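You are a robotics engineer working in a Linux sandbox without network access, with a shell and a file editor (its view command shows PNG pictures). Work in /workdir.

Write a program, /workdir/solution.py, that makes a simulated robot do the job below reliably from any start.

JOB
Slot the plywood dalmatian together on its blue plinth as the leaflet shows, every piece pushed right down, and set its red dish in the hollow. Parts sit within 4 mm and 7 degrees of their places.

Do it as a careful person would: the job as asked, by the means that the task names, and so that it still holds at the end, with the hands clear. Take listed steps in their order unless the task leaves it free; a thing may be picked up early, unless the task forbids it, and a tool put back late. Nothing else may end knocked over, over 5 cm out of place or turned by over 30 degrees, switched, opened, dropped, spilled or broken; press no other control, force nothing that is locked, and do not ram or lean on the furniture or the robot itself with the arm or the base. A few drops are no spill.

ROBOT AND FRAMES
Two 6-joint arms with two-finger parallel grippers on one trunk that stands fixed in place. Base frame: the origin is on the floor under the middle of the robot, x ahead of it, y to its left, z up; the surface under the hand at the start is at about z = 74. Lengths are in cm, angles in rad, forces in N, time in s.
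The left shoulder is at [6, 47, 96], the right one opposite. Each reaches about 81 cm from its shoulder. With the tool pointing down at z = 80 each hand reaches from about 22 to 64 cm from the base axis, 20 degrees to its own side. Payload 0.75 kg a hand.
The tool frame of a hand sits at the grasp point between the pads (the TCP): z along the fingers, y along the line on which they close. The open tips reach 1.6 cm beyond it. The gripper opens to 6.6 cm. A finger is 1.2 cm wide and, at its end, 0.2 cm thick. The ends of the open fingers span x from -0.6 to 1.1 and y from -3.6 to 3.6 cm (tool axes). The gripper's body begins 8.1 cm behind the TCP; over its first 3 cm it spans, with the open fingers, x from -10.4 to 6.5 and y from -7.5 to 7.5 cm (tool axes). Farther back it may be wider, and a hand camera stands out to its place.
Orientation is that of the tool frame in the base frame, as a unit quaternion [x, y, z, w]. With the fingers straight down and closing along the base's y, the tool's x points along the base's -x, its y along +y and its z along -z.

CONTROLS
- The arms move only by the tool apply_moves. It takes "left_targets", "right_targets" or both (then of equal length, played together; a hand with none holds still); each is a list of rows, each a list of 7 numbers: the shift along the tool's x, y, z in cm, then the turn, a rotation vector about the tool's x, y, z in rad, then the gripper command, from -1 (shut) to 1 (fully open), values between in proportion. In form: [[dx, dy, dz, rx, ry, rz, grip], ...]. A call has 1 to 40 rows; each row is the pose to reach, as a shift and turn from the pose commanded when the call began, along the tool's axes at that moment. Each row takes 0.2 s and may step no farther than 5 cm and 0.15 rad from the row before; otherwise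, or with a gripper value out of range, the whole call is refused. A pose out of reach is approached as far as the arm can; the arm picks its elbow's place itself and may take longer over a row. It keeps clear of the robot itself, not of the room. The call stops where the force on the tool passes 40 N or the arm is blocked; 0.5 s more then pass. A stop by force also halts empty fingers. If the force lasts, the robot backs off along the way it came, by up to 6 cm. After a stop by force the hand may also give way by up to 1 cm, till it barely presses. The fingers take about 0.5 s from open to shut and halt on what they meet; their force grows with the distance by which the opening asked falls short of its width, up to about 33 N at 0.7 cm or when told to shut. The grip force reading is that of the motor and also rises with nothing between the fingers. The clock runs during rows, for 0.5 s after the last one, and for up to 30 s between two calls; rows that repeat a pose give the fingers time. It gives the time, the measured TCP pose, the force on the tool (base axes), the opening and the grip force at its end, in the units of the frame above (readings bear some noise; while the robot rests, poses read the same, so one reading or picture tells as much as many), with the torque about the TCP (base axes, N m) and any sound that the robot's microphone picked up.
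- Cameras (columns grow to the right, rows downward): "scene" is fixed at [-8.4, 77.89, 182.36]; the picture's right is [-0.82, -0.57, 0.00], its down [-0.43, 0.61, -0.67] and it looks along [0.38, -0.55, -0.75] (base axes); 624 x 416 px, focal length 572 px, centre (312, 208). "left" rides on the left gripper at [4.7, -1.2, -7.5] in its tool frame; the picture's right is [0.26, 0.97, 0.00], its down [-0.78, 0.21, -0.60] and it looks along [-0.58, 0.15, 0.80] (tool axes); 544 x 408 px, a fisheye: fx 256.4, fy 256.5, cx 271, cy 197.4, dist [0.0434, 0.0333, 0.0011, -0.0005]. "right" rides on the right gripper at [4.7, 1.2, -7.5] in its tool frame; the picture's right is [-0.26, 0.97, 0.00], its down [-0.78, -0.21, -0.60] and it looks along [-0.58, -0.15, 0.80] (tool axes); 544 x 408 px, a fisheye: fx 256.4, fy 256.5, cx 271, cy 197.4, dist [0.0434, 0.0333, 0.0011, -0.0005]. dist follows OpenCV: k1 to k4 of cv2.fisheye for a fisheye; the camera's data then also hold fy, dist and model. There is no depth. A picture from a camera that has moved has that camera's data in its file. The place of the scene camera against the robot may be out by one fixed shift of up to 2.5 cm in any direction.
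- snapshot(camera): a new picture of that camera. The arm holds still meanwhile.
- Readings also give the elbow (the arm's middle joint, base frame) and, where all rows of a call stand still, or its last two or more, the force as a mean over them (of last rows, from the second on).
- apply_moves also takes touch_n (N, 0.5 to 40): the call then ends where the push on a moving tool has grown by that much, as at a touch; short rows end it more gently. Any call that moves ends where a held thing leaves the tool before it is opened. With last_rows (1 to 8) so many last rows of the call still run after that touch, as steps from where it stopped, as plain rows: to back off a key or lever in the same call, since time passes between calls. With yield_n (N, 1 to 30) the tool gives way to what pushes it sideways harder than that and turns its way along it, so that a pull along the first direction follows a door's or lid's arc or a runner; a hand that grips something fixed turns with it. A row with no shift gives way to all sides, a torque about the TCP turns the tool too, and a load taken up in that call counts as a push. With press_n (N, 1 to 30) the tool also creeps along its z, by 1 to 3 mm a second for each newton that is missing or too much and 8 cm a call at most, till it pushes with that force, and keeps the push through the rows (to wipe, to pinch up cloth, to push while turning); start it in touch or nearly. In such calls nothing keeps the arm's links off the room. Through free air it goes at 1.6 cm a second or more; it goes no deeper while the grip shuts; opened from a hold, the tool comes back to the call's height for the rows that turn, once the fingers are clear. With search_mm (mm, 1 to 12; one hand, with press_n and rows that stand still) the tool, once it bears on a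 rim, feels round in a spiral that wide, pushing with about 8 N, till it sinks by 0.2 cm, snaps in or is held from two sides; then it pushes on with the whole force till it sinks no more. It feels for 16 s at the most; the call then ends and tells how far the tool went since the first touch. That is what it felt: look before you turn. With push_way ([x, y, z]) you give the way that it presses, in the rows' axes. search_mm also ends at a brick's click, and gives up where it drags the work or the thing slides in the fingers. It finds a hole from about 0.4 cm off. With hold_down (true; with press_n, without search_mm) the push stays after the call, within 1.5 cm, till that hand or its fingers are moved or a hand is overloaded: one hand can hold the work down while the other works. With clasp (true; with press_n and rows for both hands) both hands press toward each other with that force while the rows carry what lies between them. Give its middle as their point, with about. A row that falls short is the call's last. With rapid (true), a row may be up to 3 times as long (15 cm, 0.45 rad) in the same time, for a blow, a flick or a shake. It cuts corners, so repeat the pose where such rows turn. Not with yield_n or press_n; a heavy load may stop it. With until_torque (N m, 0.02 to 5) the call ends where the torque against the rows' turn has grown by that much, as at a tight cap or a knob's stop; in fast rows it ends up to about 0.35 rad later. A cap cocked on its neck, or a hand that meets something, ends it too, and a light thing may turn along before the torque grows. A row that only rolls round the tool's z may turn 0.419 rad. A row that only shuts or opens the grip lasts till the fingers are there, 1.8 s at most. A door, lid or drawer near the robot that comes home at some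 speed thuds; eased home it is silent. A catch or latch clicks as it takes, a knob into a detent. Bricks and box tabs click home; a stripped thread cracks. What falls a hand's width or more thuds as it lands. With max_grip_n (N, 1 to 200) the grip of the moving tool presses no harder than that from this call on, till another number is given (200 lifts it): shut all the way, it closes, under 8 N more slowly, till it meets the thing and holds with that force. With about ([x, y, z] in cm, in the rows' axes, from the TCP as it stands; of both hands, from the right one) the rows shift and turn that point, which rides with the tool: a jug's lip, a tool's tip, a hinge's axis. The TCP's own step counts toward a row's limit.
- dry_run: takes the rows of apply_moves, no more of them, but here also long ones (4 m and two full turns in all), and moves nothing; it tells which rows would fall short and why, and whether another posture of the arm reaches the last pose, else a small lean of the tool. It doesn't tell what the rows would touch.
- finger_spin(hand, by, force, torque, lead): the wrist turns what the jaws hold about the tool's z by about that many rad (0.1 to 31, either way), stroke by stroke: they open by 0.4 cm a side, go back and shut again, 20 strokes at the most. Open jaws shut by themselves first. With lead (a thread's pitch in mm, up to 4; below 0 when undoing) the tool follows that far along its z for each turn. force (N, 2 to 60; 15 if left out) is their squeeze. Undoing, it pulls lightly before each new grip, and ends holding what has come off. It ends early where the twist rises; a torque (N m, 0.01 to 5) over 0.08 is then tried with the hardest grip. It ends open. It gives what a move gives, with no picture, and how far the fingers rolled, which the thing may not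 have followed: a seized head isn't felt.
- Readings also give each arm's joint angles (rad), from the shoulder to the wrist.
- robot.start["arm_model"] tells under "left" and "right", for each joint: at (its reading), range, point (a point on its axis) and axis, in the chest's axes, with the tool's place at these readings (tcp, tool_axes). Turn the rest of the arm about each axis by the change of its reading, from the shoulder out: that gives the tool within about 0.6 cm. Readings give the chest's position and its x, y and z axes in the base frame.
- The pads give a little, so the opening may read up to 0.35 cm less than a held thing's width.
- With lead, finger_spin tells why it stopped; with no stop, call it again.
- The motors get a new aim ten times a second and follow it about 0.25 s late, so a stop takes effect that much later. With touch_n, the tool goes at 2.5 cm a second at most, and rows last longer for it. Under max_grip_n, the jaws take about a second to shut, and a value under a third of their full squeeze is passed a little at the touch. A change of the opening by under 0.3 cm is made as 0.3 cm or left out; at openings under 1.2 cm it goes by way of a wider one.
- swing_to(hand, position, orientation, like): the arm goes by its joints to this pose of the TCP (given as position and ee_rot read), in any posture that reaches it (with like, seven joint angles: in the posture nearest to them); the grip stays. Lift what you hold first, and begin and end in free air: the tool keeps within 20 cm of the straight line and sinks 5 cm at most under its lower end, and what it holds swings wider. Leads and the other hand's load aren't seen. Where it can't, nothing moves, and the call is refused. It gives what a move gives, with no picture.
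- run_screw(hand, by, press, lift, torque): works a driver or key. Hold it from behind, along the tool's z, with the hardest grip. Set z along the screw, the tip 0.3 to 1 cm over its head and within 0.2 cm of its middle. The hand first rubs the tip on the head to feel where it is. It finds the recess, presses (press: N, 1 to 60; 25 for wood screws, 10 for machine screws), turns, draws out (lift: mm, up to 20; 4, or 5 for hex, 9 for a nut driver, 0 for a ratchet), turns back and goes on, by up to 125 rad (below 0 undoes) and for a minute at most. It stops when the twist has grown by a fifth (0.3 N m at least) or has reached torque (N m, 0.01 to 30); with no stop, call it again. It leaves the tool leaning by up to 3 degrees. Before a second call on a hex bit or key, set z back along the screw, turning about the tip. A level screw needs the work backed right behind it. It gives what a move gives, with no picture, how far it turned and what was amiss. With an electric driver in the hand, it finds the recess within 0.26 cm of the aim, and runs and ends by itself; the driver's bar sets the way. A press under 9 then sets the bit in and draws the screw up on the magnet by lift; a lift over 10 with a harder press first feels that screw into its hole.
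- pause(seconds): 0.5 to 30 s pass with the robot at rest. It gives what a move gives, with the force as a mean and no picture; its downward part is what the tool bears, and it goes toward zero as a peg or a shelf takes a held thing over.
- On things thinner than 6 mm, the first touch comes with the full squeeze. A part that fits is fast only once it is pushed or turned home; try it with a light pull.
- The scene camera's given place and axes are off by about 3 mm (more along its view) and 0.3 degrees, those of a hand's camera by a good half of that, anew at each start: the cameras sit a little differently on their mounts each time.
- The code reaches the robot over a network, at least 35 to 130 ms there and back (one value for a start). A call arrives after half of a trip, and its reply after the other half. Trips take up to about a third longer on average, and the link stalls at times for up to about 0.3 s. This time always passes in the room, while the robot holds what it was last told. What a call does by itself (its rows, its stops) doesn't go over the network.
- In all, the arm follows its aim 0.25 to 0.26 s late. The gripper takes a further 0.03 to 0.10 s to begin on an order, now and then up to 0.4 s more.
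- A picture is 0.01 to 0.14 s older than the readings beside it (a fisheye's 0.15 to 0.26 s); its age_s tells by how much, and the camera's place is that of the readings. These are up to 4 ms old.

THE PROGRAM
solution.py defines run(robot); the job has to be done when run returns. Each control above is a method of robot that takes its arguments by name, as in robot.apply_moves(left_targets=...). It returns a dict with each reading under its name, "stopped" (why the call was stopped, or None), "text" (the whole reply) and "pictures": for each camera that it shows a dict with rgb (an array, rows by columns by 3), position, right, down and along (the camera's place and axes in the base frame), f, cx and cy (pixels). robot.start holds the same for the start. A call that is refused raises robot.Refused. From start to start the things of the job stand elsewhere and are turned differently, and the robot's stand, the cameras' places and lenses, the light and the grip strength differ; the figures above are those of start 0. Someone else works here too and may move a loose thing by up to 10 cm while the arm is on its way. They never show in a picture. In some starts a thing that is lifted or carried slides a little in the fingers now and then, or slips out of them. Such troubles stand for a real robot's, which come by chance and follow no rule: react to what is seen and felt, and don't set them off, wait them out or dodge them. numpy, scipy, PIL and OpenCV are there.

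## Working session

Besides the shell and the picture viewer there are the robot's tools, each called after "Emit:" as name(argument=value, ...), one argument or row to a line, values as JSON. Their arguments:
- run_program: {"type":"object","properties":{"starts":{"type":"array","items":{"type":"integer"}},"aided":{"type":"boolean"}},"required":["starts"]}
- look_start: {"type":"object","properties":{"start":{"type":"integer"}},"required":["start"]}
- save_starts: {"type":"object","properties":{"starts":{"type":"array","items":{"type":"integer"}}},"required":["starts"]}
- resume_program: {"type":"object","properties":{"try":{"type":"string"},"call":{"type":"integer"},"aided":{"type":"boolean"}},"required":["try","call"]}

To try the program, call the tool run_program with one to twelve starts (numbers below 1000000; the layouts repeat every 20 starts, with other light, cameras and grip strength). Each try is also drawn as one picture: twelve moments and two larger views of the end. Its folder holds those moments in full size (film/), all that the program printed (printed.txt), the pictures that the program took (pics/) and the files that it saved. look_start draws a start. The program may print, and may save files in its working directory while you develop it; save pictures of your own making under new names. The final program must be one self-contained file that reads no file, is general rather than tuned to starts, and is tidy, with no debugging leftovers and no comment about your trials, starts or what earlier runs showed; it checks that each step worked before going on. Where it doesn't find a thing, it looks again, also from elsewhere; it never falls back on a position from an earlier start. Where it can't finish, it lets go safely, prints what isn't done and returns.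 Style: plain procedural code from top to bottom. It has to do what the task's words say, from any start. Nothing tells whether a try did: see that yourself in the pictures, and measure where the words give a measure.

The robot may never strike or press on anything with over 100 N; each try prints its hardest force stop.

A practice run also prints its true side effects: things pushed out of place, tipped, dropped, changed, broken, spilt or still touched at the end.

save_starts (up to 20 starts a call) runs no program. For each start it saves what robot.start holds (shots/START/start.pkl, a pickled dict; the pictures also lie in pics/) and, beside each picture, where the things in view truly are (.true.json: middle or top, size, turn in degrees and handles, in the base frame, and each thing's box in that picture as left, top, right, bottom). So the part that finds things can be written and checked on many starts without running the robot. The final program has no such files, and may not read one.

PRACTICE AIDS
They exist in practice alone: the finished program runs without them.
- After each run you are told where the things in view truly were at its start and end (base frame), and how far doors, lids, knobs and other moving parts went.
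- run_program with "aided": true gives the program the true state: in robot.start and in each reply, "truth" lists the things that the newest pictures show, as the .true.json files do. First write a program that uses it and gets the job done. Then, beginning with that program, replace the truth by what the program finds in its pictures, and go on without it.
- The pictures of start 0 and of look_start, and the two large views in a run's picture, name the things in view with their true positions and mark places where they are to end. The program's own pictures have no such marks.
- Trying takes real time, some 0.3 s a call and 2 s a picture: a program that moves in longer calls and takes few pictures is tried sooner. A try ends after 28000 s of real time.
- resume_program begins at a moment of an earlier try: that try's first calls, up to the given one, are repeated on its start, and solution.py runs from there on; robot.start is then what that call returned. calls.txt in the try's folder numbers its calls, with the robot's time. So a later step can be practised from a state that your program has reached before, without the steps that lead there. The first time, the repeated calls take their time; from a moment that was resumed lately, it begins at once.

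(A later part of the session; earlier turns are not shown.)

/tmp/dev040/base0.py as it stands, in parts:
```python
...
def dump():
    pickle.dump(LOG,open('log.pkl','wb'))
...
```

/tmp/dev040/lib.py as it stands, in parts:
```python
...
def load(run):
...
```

```bash
cd /workdir; cat > /tmp/kick.py <<'EOF'
import glob,pickle,sys,numpy as np
rows=[]
for d in sorted(sum([glob.glob(f'/workdir/runs/{a}_*') for a in sys.argv[1:]],[])):
    L=pickle.load(open(d+'/log.pkl','rb')); prev=None
    for i,(t,r,c) in enumerate(L):
        if t!='apply_moves': continue
        if prev is not None:
            for h in ('left','right'):
                if 0.2<prev[h+'_gripper_width']<0.45 and r[h+'_gripper_width']>1.1:
                    p=np.array(prev[h+'_position'])
                    c0=[x for x in prev['truth'] if 'plinth' not in x['name'] and 'holder' not in x['name']]
                    if not c0: continue
                    x0=min(c0,key=lambda x:np.linalg.norm((np.array(x['centre'])-p+(0,0,2))*(1,1,.5)))
                    c1=[x for x in r['truth'] if x['name']==x0['name']]
                    if not c1: rows.append((d[14:],i,x0['name'],99,0,0,0)); continue
                    x1=min(c1,key=lambda x:np.linalg.norm(np.array(x['centre'])-x0['centre']))
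                    v=np.array(x1['centre'])-x0['centre']
                    rows.append((d[14:],i,x0['name'],np.hypot(*v[:2]),v[2],abs((x1['yaw']-x0['yaw']+90)%180-90),prev[h+'_gripper_width']))
        prev=r
    del L
pickle.dump(rows,open('/tmp/kick.pkl','wb'))
for n in sorted({r[2] for r in rows}):
    a=np.array([r[3] for r in rows if r[2]==n]); print(n.ljust(14),len(a),np.percentile(a,[50,90,97]).round(2))
for r in rows:
    if r[3]>0.45 or r[5]>3: print(r[0],r[1],r[2],'%.2f dz %.2f dyaw %.0f w %.2f'%r[3:])
EOF
python3 /tmp/kick.py 037 038 039 042 043
```

```text
backbone       76 [0.1  0.29 0.53]
black ears     67 [0.14 0.55 0.81]
dog head       49 [0.1  0.24 0.37]
dog tail       54 [0.14 0.35 0.46]
front legs     51 [0.1  0.22 0.22]
hind legs      56 [0.1  0.21 0.22]
large rib      136 [0.1  0.29 0.32]
plywood bone   52 [0.1  0.31 0.8 ]
red collar     66 [0.1  0.22 0.3 ]
rump           51 [0.1  0.3  0.32]
small rib      107 [0.14 0.3  0.35]
037_start139 599 plywood bone 0.50 dz -0.10 dyaw 0 w 0.31
037_start139 622 plywood bone 0.50 dz -0.20 dyaw 0 w 0.31
038_start118 560 black ears 0.81 dz 0.10 dyaw 2 w 0.32
038_start118 572 black ears 0.73 dz 0.20 dyaw 7 w 0.32
038_start118 585 black ears 0.81 dz 0.00 dyaw 0 w 0.32
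038_start139 185 backbone 0.80 dz -0.20 dyaw 2 w 0.31
038_start141 530 black ears 0.60 dz 0.10 dyaw 2 w 0.32
038_start141 545 black ears 0.80 dz 0.10 dyaw 7 w 0.34
038_start141 564 black ears 0.91 dz 0.10 dyaw 6 w 0.34
038_start142 427 small rib 0.89 dz -0.30 dyaw 1 w 0.29
038_start147 845 dog head 0.63 dz -0.10 dyaw 0 w 0.36
039_start142 239 backbone 0.58 dz -0.50 dyaw 0 w 0.32
042_start118 515 dog tail 0.51 dz 0.00 dyaw 0 w 0.32
042_start145 499 plywood bone 3.40 dz -17.10 dyaw 24 w 0.32
043_start118 361 small rib 0.40 dz 0.00 dyaw 6 w 0.29
043_start145 285 backbone 0.61 dz -1.20 dyaw 0 w 0.35
043_start145 662 plywood bone 1.13 dz -16.50 dyaw 21 w 0.30
043_start163 551 black ears 13.45 dz -18.50 dyaw 3 w 0.33
043_start165 425 large rib 0.10 dz -0.10 dyaw 7 w 0.34
043_start165 760 dog tail 0.54 dz 0.00 dyaw 1 w 0.36
043_start168 553 black ears 0.51 dz -0.10 dyaw 0 w 0.33
```

```bash
cd /workdir/dev; wc -l p*.py; cat p8_build.py | sed -n 1,420p
```

```text
    11 p0_head.py
   357 p1_vision.py
    76 p2_arm.py
   181 p3_parts.py
   112 p4_motion.py
   305 p5_world.py
   275 p6_plan.py
   215 p7_push.py
   750 p8_build.py
    17 pushes.py
  2299 total


# ---------------------------------------------------------------- looking

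SLOT_PLAY = np.r_[0.1, 0.05, 0.05, np.radians([1.0, 0.5, 0.7])]
SEAT_PLAY = np.r_[0.04, 0.04, 0.04, np.radians([0.8, 1.5, 0.6])]
NECK_PLAY = np.r_[0.04, 0.04, 0.04, np.radians([1.4, 1.5, 1.4])]
UNSEATED = np.r_[0.12, 0.4, 0.12, np.radians([1.5, 3, 2])]
TILTED = np.r_[0.12, 0.12, 0.2, np.radians([3, 3, 0.2])]
TRUST = np.array([0.8, 0.5, 0.8, 0.8, 1, 0.6])
PINCH = pose((0.4, 0, 0.8))

# How a held piece is sought: from which pose, sunk and swung how far, within what level shift, drop and turn,
# and at what handicap.
SLIDES = [('pose', 0, 0, 0.1, 0.1, 1.5, 0), ('grasped', 0, 0, 0.1, 0.1, 1.5, 0.02),
          ('grasped', 0.35, 0, 0.08, 0.2, 2, 0.03), ('grasped', 0.7, 0, 0.08, 0.2, 2, 0.04),
          ('pose', 0, 0, 0.1, 0.1, 6, 0.08), ('pose', 0, 0, 0.15, 0.5, 6, 0.12), ('pose', 0, 0, 0.8, 0.8, 12, 0.18),
          ('grasped', 0, -40, 0.5, 0.5, 7.5, 0.18), ('grasped', 0, 40, 0.5, 0.5, 7.5, 0.18)]

# Places from which the left hand overlooks the table, with its swing and tilt; the right hand mirrors them.
VIEWPOINTS = [((38, 32, 104), 0, -10), ((30, 14, 103), -30, 10), ((36, 4, 100), -50, 15), ((40, 14, 102), 10, -5),
              ((30, 36, 108), 10, 10), ((28, 22, 110), -10, 10), ((44, 30, 108), -30, -5), ((30, 8, 108), -20, 0)]


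def other_hand(hand):
    return 'right' if hand == 'left' else 'left'


def park(robot, hand):
    approach(robot, hand, leaning((24, -38 * SENSE[hand], 104), 180, 0), 5)


def take_turn(robot, hand):
    """Gives this hand the table to itself."""
    park(robot, other_hand(hand))
    WORLD['hand'] = hand


def look_round(robot, hand, viewpoints):
    """Views from one place after another, with the hand and its load above everything on the table."""
    take_turn(robot, hand)
    side, top = -SENSE[hand], cloud_now()[:, 2].max()
    for (x, y, z), swing, tilt in viewpoints:
        T = leaning((x, side * y, z), 180 + side * swing, tilt)
        load = [cloud_of([(name, T @ PIECES[name]['pose'])])[:-1, 2].min() for name in pieces_on(hand)]
        travel(robot, hand, within_reach(hand, raised(T, max(0, top + 3 - min(load + [z - 2])))))
        yield take_view(robot, hand)


def sight(view, board):
    return bool(board in WORLD['known'] and register(view, board)) or detect(view, board)


def find(robot, hand, board):
    """Searches for a board that isn't where it was expected. Tells whether it was found."""
    DEBUG('FIND', board, WORLD['x'][BLOCK[board]] * (1, 1, 57.3))
    loosen(board, 0.5, 2)
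    for looker in (hand, other_hand(hand)) if board == 'plinth' else (hand,):
        for view in look_round(robot, looker, VIEWPOINTS[board == 'plinth':]):
            if sight(view, board):
                DEBUG('FOUND', view, WORLD['x'][BLOCK[board]] * (1, 1, 57.3))
                return True
    return False


def regain(robot, hand, board, rise):
    """Lifts the hand clear and looks for the board from there, then from elsewhere. Tells whether it was found."""
    travel(robot, hand, within_reach(hand, raised(tool_now(hand), rise)))
    return sight(take_view(robot, hand), board) or find(robot, hand, board)


def survey(robot):
    """Finds the plinth, the racks and the table's ends. Tells whether all were found."""
    views = []
    for viewpoints in (VIEWPOINTS[:4], VIEWPOINTS[4:], VIEWPOINTS):
        for hand in HANDS:
            for view in look_round(robot, hand, viewpoints):
                views.append(view)
                for board in (hand + ' rack', 'plinth'):
                    sight(view, board)
        if len(WORLD['known']) == len(BOARDS):
            find_table_ends(views)
            DEBUG('survey', WORLD['x'][24:].reshape(3, 3) * (1, 1, 57.3), WORLD['front'], WORLD['back'])
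            return True
    return False


def see_held(view, name, slides=SLIDES):
    """Fits the held piece to the view and keeps its pose in the hand. Tells whether it was found.

    It is sought as it was last seen and as it was grasped, then lower and farther off, which takes better evidence,
    and if it hardly shows at all, swung round between the pads. A piece that is mostly hidden isn't sought further.
    """
    hand, piece = view['hand'], PIECES[name]
    names = things(hands=[hand])
    k, bodies, tool, best = names.index(name), bodies_of(names), tool_now(hand), (0, None)
    level = tool @ PINCH @ pose(rotation=turn('y', np.degrees(np.arctan2(-tool[2, 0], -tool[2, 2]))))
    for start, sunk, swing, across, down, degrees, handicap in slides:
        if best[0] > (0.3 if swing else 0.97 - handicap):
            break
        bodies[k] = (bodies[k][0], level @ pose((0, 0, sunk), turn('y', swing)) @ inv(level) @ tool @ piece[start])
        sigma = np.r_[across, 0.1, down, np.radians([2 if name == 'dish' else 0.5, degrees, 0.5])]
        result = fit(view, camera_now(hand), np.zeros(6), bodies, [k], [(level, [k], sigma)], degrees > 2 or down > 0.3)
        result['handicap'] = handicap + swing  # DEBUG
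        best = max(best, (share_found(result, [k], 12) - handicap, result), key=lambda item: item[0])
        if not handicap and result['count'][k] < 12:
            break
    DEBUG('  held', view, best[1] or result, (best[1] or result)['handicap'], best[0], best[0] > 0.5 and gap(piece['grasped'], inv(tool) @ best[1]['bodies'][k][1]))
    if best[0] > 0.5:
        piece['pose'] = inv(tool) @ best[1]['bodies'][k][1]
    return best[0] > 0.5


def slide(name):
    """How far the held piece has slid between the pads since its pose in them was last sure."""
    moved = apply(PIECES[name]['grasped'] @ inv(PIECES[name]['pose']), FINGERTIP) - FINGERTIP
    return np.hypot(moved[0], moved[2])


def see_face(robot, name):
    """Holds the piece up to the other hand's camera, since its own sees it edge on. Tells whether it has turned."""
    hand, piece, shape = hand_for(name), PIECES[name], SHAPES[kind_of(name)]
    looker, side, middle = other_hand(hand), -SENSE[hand], pose((shape['low'] + shape['high']) / 2)
    spot = np.array([38, 10 * side, cloud_now()[:, 2].max() + 9])
    T = pose(rotation=turn('z', 180 - bearing_of(tool_now(hand)[:3, 0]))) @ tool_now(hand)
    travel(robot, hand, within_reach(hand, pose(spot - (T @ piece['pose'] @ middle)[:3, 3]) @ T))
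    ARMS[looker]['grip'], frame = FULL_OPENING, pose_of(name) @ middle
    travel(robot, looker, leaning(frame[:3, 3] + (0, -15 * side, 12), 180 + 90 * side, 31))
    view, camera, names = take_view(robot, looker), camera_now(looker), things(hands=[hand])
    view['free'] &= free_pixels(view['picture'], inv(tool_now(hand)) @ camera, ARMS[hand]['opening'])
    k = names.index(name)
    result = fit(view, camera, np.zeros(6), bodies_of(names), [k], [(frame, [k], spread(0.8, (1, 1, 7)))])
    turned = np.degrees(gap(frame, result['bodies'][k][1] @ middle)[5]) * (share_found(result, [k]) > 0.55)
    DEBUG('FACE', name, view, result, gap(frame, result['bodies'][k][1] @ middle), gap(piece['grasped'], piece['pose']), slide(name))
    FACES.append(dict(i=len(LOG) - 1, name=name, tool=tool_now(hand), camera=camera_now(looker), piece=dict(piece), names=names, poses=[pose_of(n) for n in names], mounts={h: ARMS[h]['mount'] for h in HANDS}, openings={h: ARMS[h]['opening'] for h in HANDS}, world=(WORLD['front'], WORLD['back'])))  # DEBUG
    piece['pose'] = piece['pose'] @ middle @ pose(rotation=turn('z', turned)) @ inv(middle)
    see_held(take_view(robot, hand), name, [('pose', 0, 0, 0.12, 0.4, 0.3, 0)])
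    piece['grasped'] = piece['pose']
    park(robot, looker)
    return abs(turned) > 1.5


def off_seat(name, T):
    """Shift and turn of a piece at T from its seat, in its own axes at its joints."""
    return gap(PIECES[name]['seat'] @ joint_frame(name), T @ joint_frame(name))


def keep_pose(name, T, trust):
    """Notes how a piece stands on the plinth. A small offset is trusted only so far, and none is below the seat."""
    off = off_seat(name, T)
    shifts = apply(T, joint_points(name)) - apply(PIECES[name]['seat'], joint_points(name))
    off *= trust if np.linalg.norm(shifts, axis=1).max() < 0.55 else 1
    up = 2 if name == 'dish' else 1
    off[up] = max(off[up], 0)
    PIECES[name]['pose'] = PIECES[name]['seat'] @ joint_frame(name) @ nudge(off) @ inv(joint_frame(name))


def off_goal(name, board, goal):
    """How far each of the piece's joints is from the goal, in the board's axes."""
    return apply(inv(board_pose(board)) @ pose_of(name), joint_points(name)) - apply(goal, joint_points(name))


def misfit(name):
    """How far a piece stands above or beside its seat, as a share of what the job allows.

    The seats of the bone and the ears go with the head.
    """
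    seat, head = PIECES[name]['seat'], PIECES['head']
    if STEPS[name][2] == ('head',):
        seat = head['pose'] @ inv(head['seat']) @ seat
    off = off_goal(name, 'plinth', seat)
    off[:, 2] = np.maximum(off[:, 2], 0)
    turned = gap(seat, PIECES[name]['pose'])[3:5 if name == 'dish' else 6]
    return max(np.linalg.norm(off, axis=1).max() / 0.4, np.linalg.norm(turned) / np.radians(7))


def fault(name):
    """A piece's misfit; for the head also how far off it would carry the bone and the ears."""
    if name != 'head':
        return misfit(name)
    off = apply(PIECES[name]['pose'], HEAD_SLOTS) - apply(PIECES[name]['seat'], HEAD_SLOTS)
    return max(misfit(name), np.linalg.norm(off / (0.5, 0.33, 0.55), axis=1).max())


def far_off(names):
    """Whether any of these pieces has been seen to stand far from its seat."""
    return any(PIECES[name]['amiss'] and misfit(name) > 1.6 for name in names)


def play_of(name):
    return TILTED if name == 'dish' else UNSEATED if is_set(name) else SLOT_PLAY


def see_board(view, board, watched=(), doubtful=None):
    """Fits a board and the pieces on it and keeps how they stand. Gives the fit or None.

    A piece that doesn't show where it should is searched for by itself, sooner if it is watched.
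    The fit also gives, for each piece, its pose on the board and the share of its edges that was found.
    """
    slack = {name: NECK_PLAY if name in ('collar', 'head') else SEAT_PLAY
             for name in STEPS if board == 'plinth' and is_set(name)}
    slack.update({doubtful: play_of(doubtful)} if doubtful else {})
    result = register(view, board, slack)
    if result is None:
        return None
    bodies, result['found'], result['poses'] = result['bodies'], {}, {}
    for name in slack:
        k, trust = result['names'].index(name), 1 if name == doubtful else TRUST
        found, clear = share_found(result, [k], 12), result['count'][k] > 40
        for wider in (1, 3):
            if found < (0.7 if name in watched else 0.45 * clear):
                group = loose_group(result['names'], name, bodies[k][1], play_of(name) * wider)
                trial = fit(view, result['camera'], np.zeros(6), bodies, group[1], [group])
                DEBUG('   refit', name, found, wider, share_found(trial, [k], 12), gap(bodies[k][1] @ joint_frame(name), trial['bodies'][k][1] @ joint_frame(name)))
                if share_found(trial, [k], 25) > max(found + 0.05 * (1 + wider), 0.55 + 0.03 * wider):
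                    bodies, found, trust = trial['bodies'], share_found(trial, [k], 25), 1
        result['found'][name], result['poses'][name] = found, inv(result['board']) @ bodies[k][1]
        piece = PIECES[name]
        if found > 0.5 and is_set(name):
            keep_pose(name, result['poses'][name], trust)
            piece['amiss'] = fault(name) > piece['allowed'] + 0.15
            if piece['amiss'] and piece['done']: DEBUG('  AMISS', name, view, found, off_seat(name, piece['pose']))
        elif found > 0.5:
            piece['pose'] = result['poses'][name]
        elif clear and found < 0.35:
            piece['amiss'] = True
            DEBUG('  AMISS', name, view, found, result['count'][k])
    return result


def inspect(robot, name):
    """Looks at a piece from above its grip and from either side, till it shows well. Tells whether it is there.

    How high a set plywood piece stands shows only from the side.
    """
    hand, board, grip = hand_for(name), PIECES[name]['on'], PIECES[name]['grip']
    looks = [(0, 0, 0.62), (1, 5 * SENSE[hand], 0.58), (2, -5 * SENSE[hand], 0.55), (0, 0, 0.4)]
    for rise, aside, least in looks[is_set(name) and name != 'dish':]:
        take_turn(robot, hand)
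        ARMS[hand]['grip'] = FULL_OPENING if name == 'dish' else 2.4
        T = clear_above(hand, pose_of(name) @ grip @ pose((0, aside, 0)), lift_clear(name, grip) + rise)
        approach(robot, hand, T, 2.2)
        view = take_view(robot, hand)
        if board == 'table':
            if spot_dish(view):
                return True
            continue
        result = see_board(view, board, [name], name)
        DEBUG('placed' if board == 'plinth' else 'rack', view, result, result and result['found'][name], result and board == 'plinth' and off_seat(name, result['poses'][name]))
        if result and result['found'][name] > least:
            return True
        if result is None:
            find(robot, hand, board)
    return False


# ---------------------------------------------------------------- pushing the plinth

def plinth_place():
    return WORLD['x'][BLOCK['plinth']].copy()


def push(robot, hand, stroke, stance):
    """Makes one push with the shut fingertips and sees where the plinth went. Tells whether it was seen."""
    take_turn(robot, hand)
    planned, ARMS[hand]['grip'] = plinth_place(), 0
    travel(robot, hand, stroke_path(planned, stroke, stance)[0])
    if not see_board(take_view(robot, hand), 'plinth'):
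        if not find(robot, hand, 'plinth'):
            return False
        if np.abs((plinth_place() - planned) * (1, 1, 15)).max() > 1.5:
            return True
        take_turn(robot, hand)
        travel(robot, hand, stroke_path(plinth_place(), stroke, stance)[0])
    before = plinth_place()
    start, *along, back = stroke_path(before, stroke, stance)[1:-1]
    if go(robot, hand, start, 1.0, touch_n=18):
        settle(robot, hand, start, [FINGERTIP], 0.3, 3)
    if np.linalg.norm(apply(start, FINGERTIP) - apply(tool_now(hand), FINGERTIP)) < 0.9:
        shove(robot, hand, [joints_to(hand, T) for T in along])
        done = np.argmin([np.linalg.norm(gap(T, tool_now(hand))[:3]) for T in along]) / (len(along) - 1) * stroke[1]
        loosen('plinth', 0.2 + 0.06 * done, 1 + 0.6 * done, shifted(before, slide_of(stroke[0], done)))
    off = pose(back[:3, 3] - along[-1][:3, 3]) @ tool_now(hand)
    follow(robot, hand, [joints_to(hand, T) for T in (tool_now(hand), off, raised(off, 3))], free=False)
    seen = regain(robot, hand, 'plinth', 9)
    moved = np.linalg.norm((plinth_place() - before)[:2]) > 0.3 * stroke[1]
    PLAN['barred'] = [] if moved else PLAN['barred'] + [(hand, stroke[0])]
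    DEBUG('PUSH', len(LOG) - 1, hand, stroke, [k for k, s in enumerate(STANCES) if s is stance], before * (1, 1, 57.3), slide_of(*stroke) * (1, 1, 57.3), np.r_[turn('z', -57.3 * before[2])[:2, :2] @ (plinth_place() - before)[:2], 57.3 * (plinth_place() - before)[2]], leeway(plinth_place()[None]))
    return seen


def arrange(robot, name):
    """Pushes the plinth to where this piece and the later ones can be set. Gives the way to set it, or None."""
    names, fresh = list(STEPS)[list(STEPS).index(name):], False
    for _ in range(40):
        if name not in PLAN.get('before', ()) or np.abs(PLAN['racks'] - WORLD['x'][RACK_BLOCKS]).max() > 1.5:
            plan_pushes(names)
            fresh = True
        chosen = next_push(name, WORLD['hand'])
        if not fresh and (chosen or best_way(name) is None):
            PLAN.clear()
        elif chosen is None:
            break
        elif not push(robot, *chosen):
            return None
    return best_way(name)


# ---------------------------------------------------------------- taking and setting a piece

# How low the pieces are pressed that overhang the legs, where a firm push would tip the dog or its head.
LIGHT_PRESS = {'collar': -0.2, 'rump': -0.2, 'tail': -0.2, 'head': -0.2, 'bone': 0.15, 'ears': 0.1}

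# Offsets from the seen place of a slot, along the piece and across it, to be tried in turn when it catches on a rim.
AIMS = [(0, 0), (0, 0), (-0.2, 0), (0.2, 0), (0, 0.13), (0, -0.13), (-0.38, 0), (0.38, 0),
        (-0.15, 0.2), (0.15, -0.2), (-0.15, -0.2), (0.15, 0.2)]


def holding(name):
    arm = ARMS[hand_for(name)]
    return arm['grip'] == 0 and arm['opening'] > (3 if name == 'dish' else 0.15)


def clearing(name):
    """An opening that lets go of the piece without touching its neighbours."""
    if name == 'dish':
        return 5.8
    return 1.3 if 'rib' in name or ('legs' in name and is_set('backbone')) else 2.0


def grasp(robot, name):
    """Comes down on the piece and shuts the fingers. Tells whether they hold it."""
    hand, piece, tip = hand_for(name), PIECES[name], pose(FINGERTIP)
    at, grip = pose_of(name), piece['grip'] @ pose((0, -ARMS[hand]['midplane'], 0))
    T = leaned_in(hand, at @ grip)
    above = within_reach(hand, raised(T, lift_clear(name, grip)))
    approach(robot, hand, above, 2.7)
    settle(robot, hand, above, [FINGERTIP], 0.45, 2)
    if go(robot, hand, T, 1.0):
        settle(robot, hand, T, [FINGERTIP], 0.15)
    DEBUG('at grip', gap(at @ grip, tool_now(hand)))
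    if np.abs(gap(T @ tip, tool_now(hand) @ tip)[:3]).max() < 0.6:
        set_grip(robot, hand, 0, max_grip_n=20 if name == 'dish' else 200)
        if piece['on'] in BOARDS:
            loosen(piece['on'], 0.2, 0.6)
        if holding(name):
            # The pads draw the piece to their middle and turn it parallel to them.
            off = gap(at @ grip @ tip, tool_now(hand) @ tip) * (1, 0, 1, 0, 1, 0)
            held = inv(grip @ tip @ nudge(off) @ inv(tip))
            piece.update(on=hand, pose=held, grasped=held, done=False)
            return True
    DEBUG('NO GRASP', ARMS[hand]['opening'])
    set_grip(robot, hand, clearing(name))
    go(robot, hand, above, 1.0, free=False)
    return False


def pick(robot, name):
    """Lifts the piece out of its slot and sees how it sits in the fingers. Tells whether it has slid far in them."""
    hand, piece = hand_for(name), PIECES[name]
    if not grasp(robot, name):
        return False
    for _ in range(2):
        go(robot, hand, raised(tool_now(hand), 2.5), 0.6, free=False)
        DEBUG('opening', ARMS[hand]['opening'])
        if not (holding(name) and see_held(take_view(robot, hand), name)):
            return False
        if slide(name) < 0.85:
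            if name != 'dish':
                ARMS[hand]['midplane'] = apply(piece['pose'] @ piece['grip'], FINGERTIP)[1]
            return False
    return True


def tool_for(name, board, goal, height=0.0):
    """The tool's pose that has the held piece this high above the goal, a pose on the board."""
    return raised(board_pose(board) @ goal @ inv(PIECES[name]['pose']), height)


def held_points(name):
    return apply(PIECES[name]['pose'], joint_points(name))


def receivers_of(name, board):
    return STEPS[name][2] if board == 'plinth' else ()


def rims_of(name, board):
    return JOINTS[kind_of(name)][1] if board == 'plinth' else [1.2]


def past_rims(name, board):
    """The height under which a piece has surely passed all rims."""
    return min(rims_of(name, board)[-1] - 0.23, 0.9 if 'legs' in name else 0.7)


def lowest(name, board):
    return LIGHT_PRESS.get(name, -0.5) if board == 'plinth' else -0.5


def can_set(name, board, seat):
    """Whether the hand still holds the piece, and so that it has the reach and the room to set it there."""
    hand, others = hand_for(name), cloud_now()
    tools = [tool_for(name, board, seat, height) for height in (0, rims_of(name, board)[0] + 0.35)]
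    turned = np.linalg.norm(gap(PIECES[name]['grip'], inv(PIECES[name]['pose']))[3:])
    return (holding(name) and turned < np.radians(25 if board == 'plinth' else 60)
            and arm_room(hand, tools[0], others) > -0.5 and spare_reach(hand, np.array(tools)).min() > -0.3)


def aim(robot, name, board, seat, most_misfit=1.6):
    """Looks at the held piece and at what it slots into. Gives its seat as that now stands, or None."""
    hand, receivers = hand_for(name), receivers_of(name, board)
    if not holding(name):
        return None
    view = take_view(robot, hand)
    see_held(view, name)
    result = see_board(view, board, receivers)
    if result is None:
        DEBUG('  dog None', view)
        return None
```

```bash
cd /workdir/dev; sed -n 420,750p p8_build.py
```

```text
        return None
    if not can_set(name, board, seat):
        DEBUG('  CANNOT SET', view)
        return None
    if any(PIECES[other]['amiss'] and (result['found'][other] < 0.5 or misfit(other) > most_misfit)
           for other in receivers):
        DEBUG('  RECEIVER AMISS', view)
        return None
    shifts = [apply(result['poses'][other] @ inv(PIECES[other]['seat']), point) - point
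              for other, point in zip(receivers, apply(seat, joint_points(name)))]
    DEBUG('  dog', view, result, np.array(shifts).ravel()[:, None].T, off_goal(name, board, seat).ravel()[:, None].T, [round(float(result['found'][o]),2) for o in receivers])
    return pose(np.minimum(np.mean(shifts, 0), (np.inf, np.inf, 0))) @ seat if shifts else seat


def off_aim(name, goal, offset):
    """The goal, shifted level by an offset along the held piece and across it."""
    return pose(np.r_[(goal @ inv(PIECES[name]['pose']))[:2, :2] @ offset, 0]) @ goal


def lower(robot, name, board, goal, top, bottom):
    """Lowers the held piece step by step. Gives the height at which it caught on something, or None."""
    hand, reached = hand_for(name), top
    most_force = 4.0 if len(receivers_of(name, board)) == 1 else 5.5
    for height in np.linspace(top, bottom, int(np.ceil((top - bottom) / 0.85)) + 1)[1:]:
        for attempt in range(3):
            before = reached
            target = np.clip(reached - 0.9, lowest(name, board) - 0.3, height) if attempt else height
            glide(robot, hand, tool_for(name, board, goal, target), held_points(name), free=False)
            if attempt or name == 'backbone':
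                see_held(take_view(robot, hand), name)
            reached = off_goal(name, board, goal)[:, 2].max()
            DEBUG('down', target, off_goal(name, board, goal).ravel()[:, None].T, FORCE(hand))
            if reached < height + 0.25 or ARMS[hand]['force'][2] > most_force or (attempt and reached > before - 0.2):
                break
        if reached > height + 0.25 or not holding(name):
            return reached
    return None


def feel_round(robot, hand):
    """Presses the held thing lightly on the rim that it stands on, and feels round until it sinks."""
    arm = ARMS[hand]
    reply = robot.apply_moves(**{hand + '_targets': [[0, 0, 0, 0, 0, 0, -1]] * 2}, press_n=6, search_mm=4,
                              push_way=(-arm['read'][2, :3]).tolist())
    note_readings(reply)
    forget_command(arm)
    if not reply['stopped']:
        # The spiral leaves the command off to one side; a stop at a touch brings it back to the hand.
        go(robot, hand, raised(tool_now(hand), -1.5), 0.3, free=False, touch_n=2)


def press_home(robot, name, board, goal, height):
    glide(robot, hand_for(name), tool_for(name, board, goal, height), held_points(name), free=False)
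    DEBUG('press', off_goal(name, board, goal).ravel()[:, None].T, FORCE(hand_for(name)))


def ease_off(robot, name, board, seat, goal):
    """Takes the load off the piece, so that neither it nor the hand springs aside when the fingers open.

    What it is slotted into goes back sideways from where it is now, the goal, to its own seat.
    """
    hand, points = hand_for(name), held_points(name)
    aside = np.clip(off_goal(name, board, goal)[:, 1].mean(), -0.25, 0.25) if receivers_of(name, board) else 0
    goal = pose((goal[0, 3] - seat[0, 3], aside, 0)) @ seat
    eased = tool_for(name, board, goal, off_goal(name, board, goal)[:, 2].max() + 0.12)
    glide(robot, hand, eased, points, free=False)
    settle(robot, hand, eased, points, 0.1, 4, free=False)
    DEBUG('relaxed', off_goal(name, board, goal).ravel()[:, None].T, FORCE(hand))


def has_slid(name):
    return name != 'dish' and slide(name) > 0.18


def feed(robot, name, board, seat):
    """Feeds the held piece past one rim after the other and presses it home. Tells whether it may be let go."""
    hand, piece, rims = hand_for(name), PIECES[name], rims_of(name, board)
    travel(robot, hand, within_reach(hand, tool_for(name, board, seat, rims[0] + 2.2)))
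    goal, height = aim(robot, name, board, seat), rims[0] + 0.35
    if goal is None or has_slid(name) or np.abs(off_goal(name, board, goal)[:, :2]).max() > 3:
        return False
    glide(robot, hand, tool_for(name, board, goal, height), held_points(name))
    while piece['misses'] < len(AIMS):
        goal = aim(robot, name, board, seat, 0.95 if height < rims[0] else 1.6)
        if goal is None or (has_slid(name) and (height > rims[0] or piece['misses'] > 1)):
            return False
        goal = off_aim(name, goal, AIMS[piece['misses']])
        settle(robot, hand, tool_for(name, board, goal, height), held_points(name), 0.09, 5, hop=0.7)
        DEBUG('settled', height, off_goal(name, board, goal).ravel()[:, None].T, len(LOG))
        below = max([rim + 0.3 for rim in rims if rim + 0.7 < height] + [0])
        caught = lower(robot, name, board, goal, height, max(below, lowest(name, board)))
        if caught is None and below > 0:
            height = below
            continue
        low = max(past_rims(name, board), rims[-1] - 0.7 if name != 'backbone' or piece['misses'] > 1 else 0)
        if name == 'dish' and caught is not None and caught > low and holding(name):
            feel_round(robot, hand)
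            DEBUG('FELT', caught, off_goal(name, board, goal).mean(0))
            caught = off_goal(name, board, goal)[:, 2].mean()
        if caught is None or caught < low:
            press_home(robot, name, board, goal, lowest(name, board))
            seen = aim(robot, name, board, seat, np.inf)
            gone = seen is None and any(PIECES[other]['amiss'] for other in receivers_of(name, board))
            goal = goal if seen is None else seen
            if gone or not holding(name) or np.abs(off_goal(name, board, goal)[:, :2]).max() > 0.55:
                DEBUG('BESIDE')
                return False
            caught = off_goal(name, board, goal)[:, 2].max()
            if caught < low:
                ease_off(robot, name, board, seat, goal)
                return True
            DEBUG('NOT HOME', caught)
        DEBUG('MISS', caught)
        piece['misses'], height = piece['misses'] + 1, max(caught, rims[-1]) + 0.35
        glide(robot, hand, tool_for(name, board, goal, height), held_points(name), hop=0.7, free=False)
        if piece['misses'] == 5:
            break
    return False


def let_go(robot, name, board, seat):
    """Opens the fingers and draws them up off the piece."""
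    hand, grip = hand_for(name), inv(PIECES[name]['pose'])
    set_grip(robot, hand, clearing(name))
    PIECES[name].update(on=board, pose=seat, amiss=False)
    go(robot, hand, raised(tool_now(hand), lift_clear(name, grip) + 1), 0.7, free=False)


def set_on(robot, name, board, seat):
    """Slots the held piece into the plinth or its rack and lets go. Tells whether it went in."""
    hand, piece = hand_for(name), PIECES[name]
    piece['misses'] = 0
    for attempt in range(5):
        if piece['misses'] == len(AIMS) or not can_set(name, board, seat):
            break
        take_turn(robot, hand)
        if feed(robot, name, board, seat):
            let_go(robot, name, board, seat)
            return True
        if not (holding(name) and regain(robot, hand, board, 7)) or (attempt and far_off(receivers_of(name, board))):
            break
        if (has_slid(name) or (piece['misses'] == 5 and name != 'dish')) and see_face(robot, name):
            piece['misses'] = min(piece['misses'], 1)
    return False


def put_back(robot, name):
    """Returns the held piece to its rack. If it won't go into its slot, it is set down on it."""
    hand = hand_for(name)
    rack, place = hand + ' rack', racked(hand + ' rack', name)
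    DEBUG('PUT BACK', name)
    if set_on(robot, name, rack, place):
        return
    if holding(name):
        T = leaned_in(hand, board_pose(rack) @ place @ PIECES[name]['grip'])
        travel(robot, hand, within_reach(hand, raised(T, 5)))
        go(robot, hand, T, 0.5, free=False, touch_n=7)
        let_go(robot, name, rack, place)
    DEBUG('LOST', name, len(LOG), tool_now(hand)[:3, 3])
    PIECES[name]['on'] = None


# ---------------------------------------------------------------- the job

def fetch(robot, name):
    """Readies the plinth for a piece and lifts the piece from its rack. Tells whether the arm can get it there."""
    piece, way = PIECES[name], arrange(robot, name)
    DEBUG('=====', name, way and (way['tilt'], round(float(way['reach']), 1), way['grip'][:3, 3]), LAST['clock'], len(LOG))
    if way is None:
        return False
    piece.update(grip=way['grip'], seat=way['seat'])
    if not inspect(robot, name):
        piece['on'] = None
    elif spare_reach(hand_for(name), pose_of(name) @ way['grip']) > -2 and pick(robot, name):
        put_back(robot, name)
    return True


def set_upright(robot, name, press):
    """Pinches a set piece and brings it, with what it carries, squarely to its seat."""
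    hand, piece, seat = hand_for(name), PIECES[name], PIECES[name]['seat']
    stack, load = next(with_load(base) for base in STEPS if name in with_load(base)), with_load(name)[1:]
    aside = (apply(piece['pose'] @ piece['grip'], FINGERTIP) - apply(seat @ piece['grip'], FINGERTIP))[1]
    if not grasp(robot, name):
        return
    for other in load:
        PIECES[other].update(on=hand, pose=piece['pose'] @ inv(seat) @ PIECES[other]['seat'])
    press_home(robot, name, 'plinth', seat, -0.3 if press else 0.05)
    for _ in range(2):
        aim(robot, name, 'plinth', seat)
        # What leans springs back a little, so it is taken a little past upright.
        T = tool_for(name, 'plinth', pose((0, -0.3 * aside, 0)) @ seat, 0.1)
        settle(robot, hand, T, held_points(name), 0.08, free=False)
        DEBUG('upright', off_goal(name, 'plinth', seat).ravel()[:, None].T, aside)
    for other in set(stack) - {name}:
        PIECES[other].update(on='plinth', pose=PIECES[other]['seat'])
    let_go(robot, name, 'plinth', seat)


def feel_in(robot, name):
    """Pinches a piece that has come up with others standing on it, and feels it back down into its slots."""
    hand, seat = hand_for(name), PIECES[name]['seat']
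    height = off_goal(name, 'plinth', seat)[:, 2].max() + 0.2
    if not grasp(robot, name):
        return
    for offset in AIMS[1:]:
        goal = off_aim(name, seat, offset)
        settle(robot, hand, tool_for(name, 'plinth', goal, height), held_points(name), 0.09, 5, free=False)
        caught = lower(robot, name, 'plinth', goal, height, 0)
        if caught is None or caught < max(height - 0.7, 0.5):
            break
    ease_off(robot, name, 'plinth', seat, seat)
    let_go(robot, name, 'plinth', seat)
    for other in pieces_on('plinth'):
        PIECES[other]['pose'] = PIECES[other]['seat']
        PIECES[other]['done'] &= 'legs' not in other


def straighten(robot, name):
    """Pushes a piece on the plinth squarely down, or lifts it if it stands on a rim. Tells whether that can be done."""
    piece, grip = PIECES[name], regrip(name)
    height = off_goal(name, 'plinth', piece['seat'])[:, 2].max()
    lift = name in ('dish', 'bone') or height > past_rims(name, 'plinth')
    DEBUG('STRAIGHTEN', name, off_seat(name, piece['pose']), fault(name), lift, grip is not None and grip[:3, 3])
    if grip is None:
        return False
    piece['grip'] = grip
    set_grip(robot, hand_for(name), clearing(name))
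    if (lift or 'legs' in name) and any(name in STEPS[other][2] for other in pieces_on('plinth')):
        feel_in(robot, name)
    elif lift:
        pick(robot, name)
    else:
        set_upright(robot, name, height > 0.12)
    return True


def recover(robot, name):
    """Looks for a lost piece in its seat, then in its rack, or for the dish all round. Tells whether it was found."""
    piece, rack = PIECES[name], hand_for(name) + ' rack'
    piece.update(on='plinth', pose=piece['seat'])
    if inspect(robot, name):
        return True
    piece['on'] = None
    if name != 'dish':
        piece.update(on=rack, pose=racked(rack, name))
        if not inspect(robot, name):
            piece['on'] = None
    elif any(spot_dish(view) for hand in HANDS[::-1] for view in look_round(robot, hand, VIEWPOINTS)):
        for board, place in (('plinth', piece['seat']), (rack, racked(rack, name))):
            if np.linalg.norm((board_pose(board) @ place - pose_of(name))[:3, 3] * (1, 1, 0.7)) < 1:
                piece.update(on=board, pose=place)
    piece['done'] &= piece['on'] is None
    return piece['on'] is not None


def advance(robot, name):
    """Does the next thing that a piece needs. Tells whether there was anything left to try."""
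    piece = PIECES[name]
    if piece['on'] is None:
        return recover(robot, name)
    if piece['on'] in (*RACKS, 'table'):
        return fetch(robot, name)
    if piece['on'] in HANDS:
        if not set_on(robot, name, 'plinth', piece['seat']):
            put_back(robot, name)
        elif STEPS[name][2] == ('head',):
            PIECES['head']['amiss'] = True
    elif not inspect(robot, name):
        piece['on'] = None
    elif fault(name) < piece['allowed']:
        piece.update(pose=piece['seat'], done=True, amiss=False)
    elif far_off(STEPS[name][2]):
        piece['amiss'] = True
    else:
        piece.update(allowed=min(piece['allowed'] + 0.1, 0.85), amiss=True)
        return straighten(robot, name)
    return True


def undone():
    return [name for name in STEPS if PIECES[name]['amiss'] or not PIECES[name]['done']]


def assemble(robot):
    """Works through the leaflet, going back to any piece that has been disturbed since it was set."""
    passed_over = set()
    while set(undone()) - passed_over:
        name = (pieces_on('left') + pieces_on('right') + [name for name in undone() if name not in passed_over])[0]
        piece = PIECES[name]
        STEP(name)  # DEBUG
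        piece['tries'] += 1
        if (piece['tries'] > 20 and piece['on'] not in HANDS) or not advance(robot, name):
            DEBUG('FAILED', name, piece['on'], piece['done'])
            if not (piece['done'] or is_set(name)):
                return
            piece.update(on='plinth', pose=piece['seat'], done=True, amiss=True)
            passed_over.add(name)


def review(robot):
    """Looks the dog over from both sides; if it doesn't show, each piece is in doubt. Tells whether all is well."""
    DEBUG('##### review', len(LOG) - 1)
    fits = [see_board(view, 'plinth') for hand in HANDS for view in look_round(robot, hand, VIEWPOINTS[1:3])]
    for result in fits: DEBUG('review', result, result and {n: (round(float(result['found'][n]), 2), round(float(fault(n)), 1)) for n in result['found']})
    if not any(fits):
        for piece in PIECES.values():
            piece['amiss'] = True
    return not undone()


def build(robot):
    start_arms(robot.start)
    start_world()
    try:
        if survey(robot):
            assemble(robot)
            for _ in range(3):
                if not all(piece['done'] for piece in PIECES.values()) or review(robot):
                    break
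                assemble(robot)
        else:
            print('Not found:', ', '.join(board for board in BOARDS if board not in WORLD['known']))
    except robot.Refused as refusal:
        print('The robot refused a move:', refusal)
    for name in pieces_on('left') + pieces_on('right'):
        put_back(robot, name)
    for hand in HANDS:
        park(robot, hand)
    print('Not done: ' + ', '.join(undone()) if undone() else 'The dog is built and its dish is set.')
    DEBUG('DONE', undone(), LAST['clock'])
```

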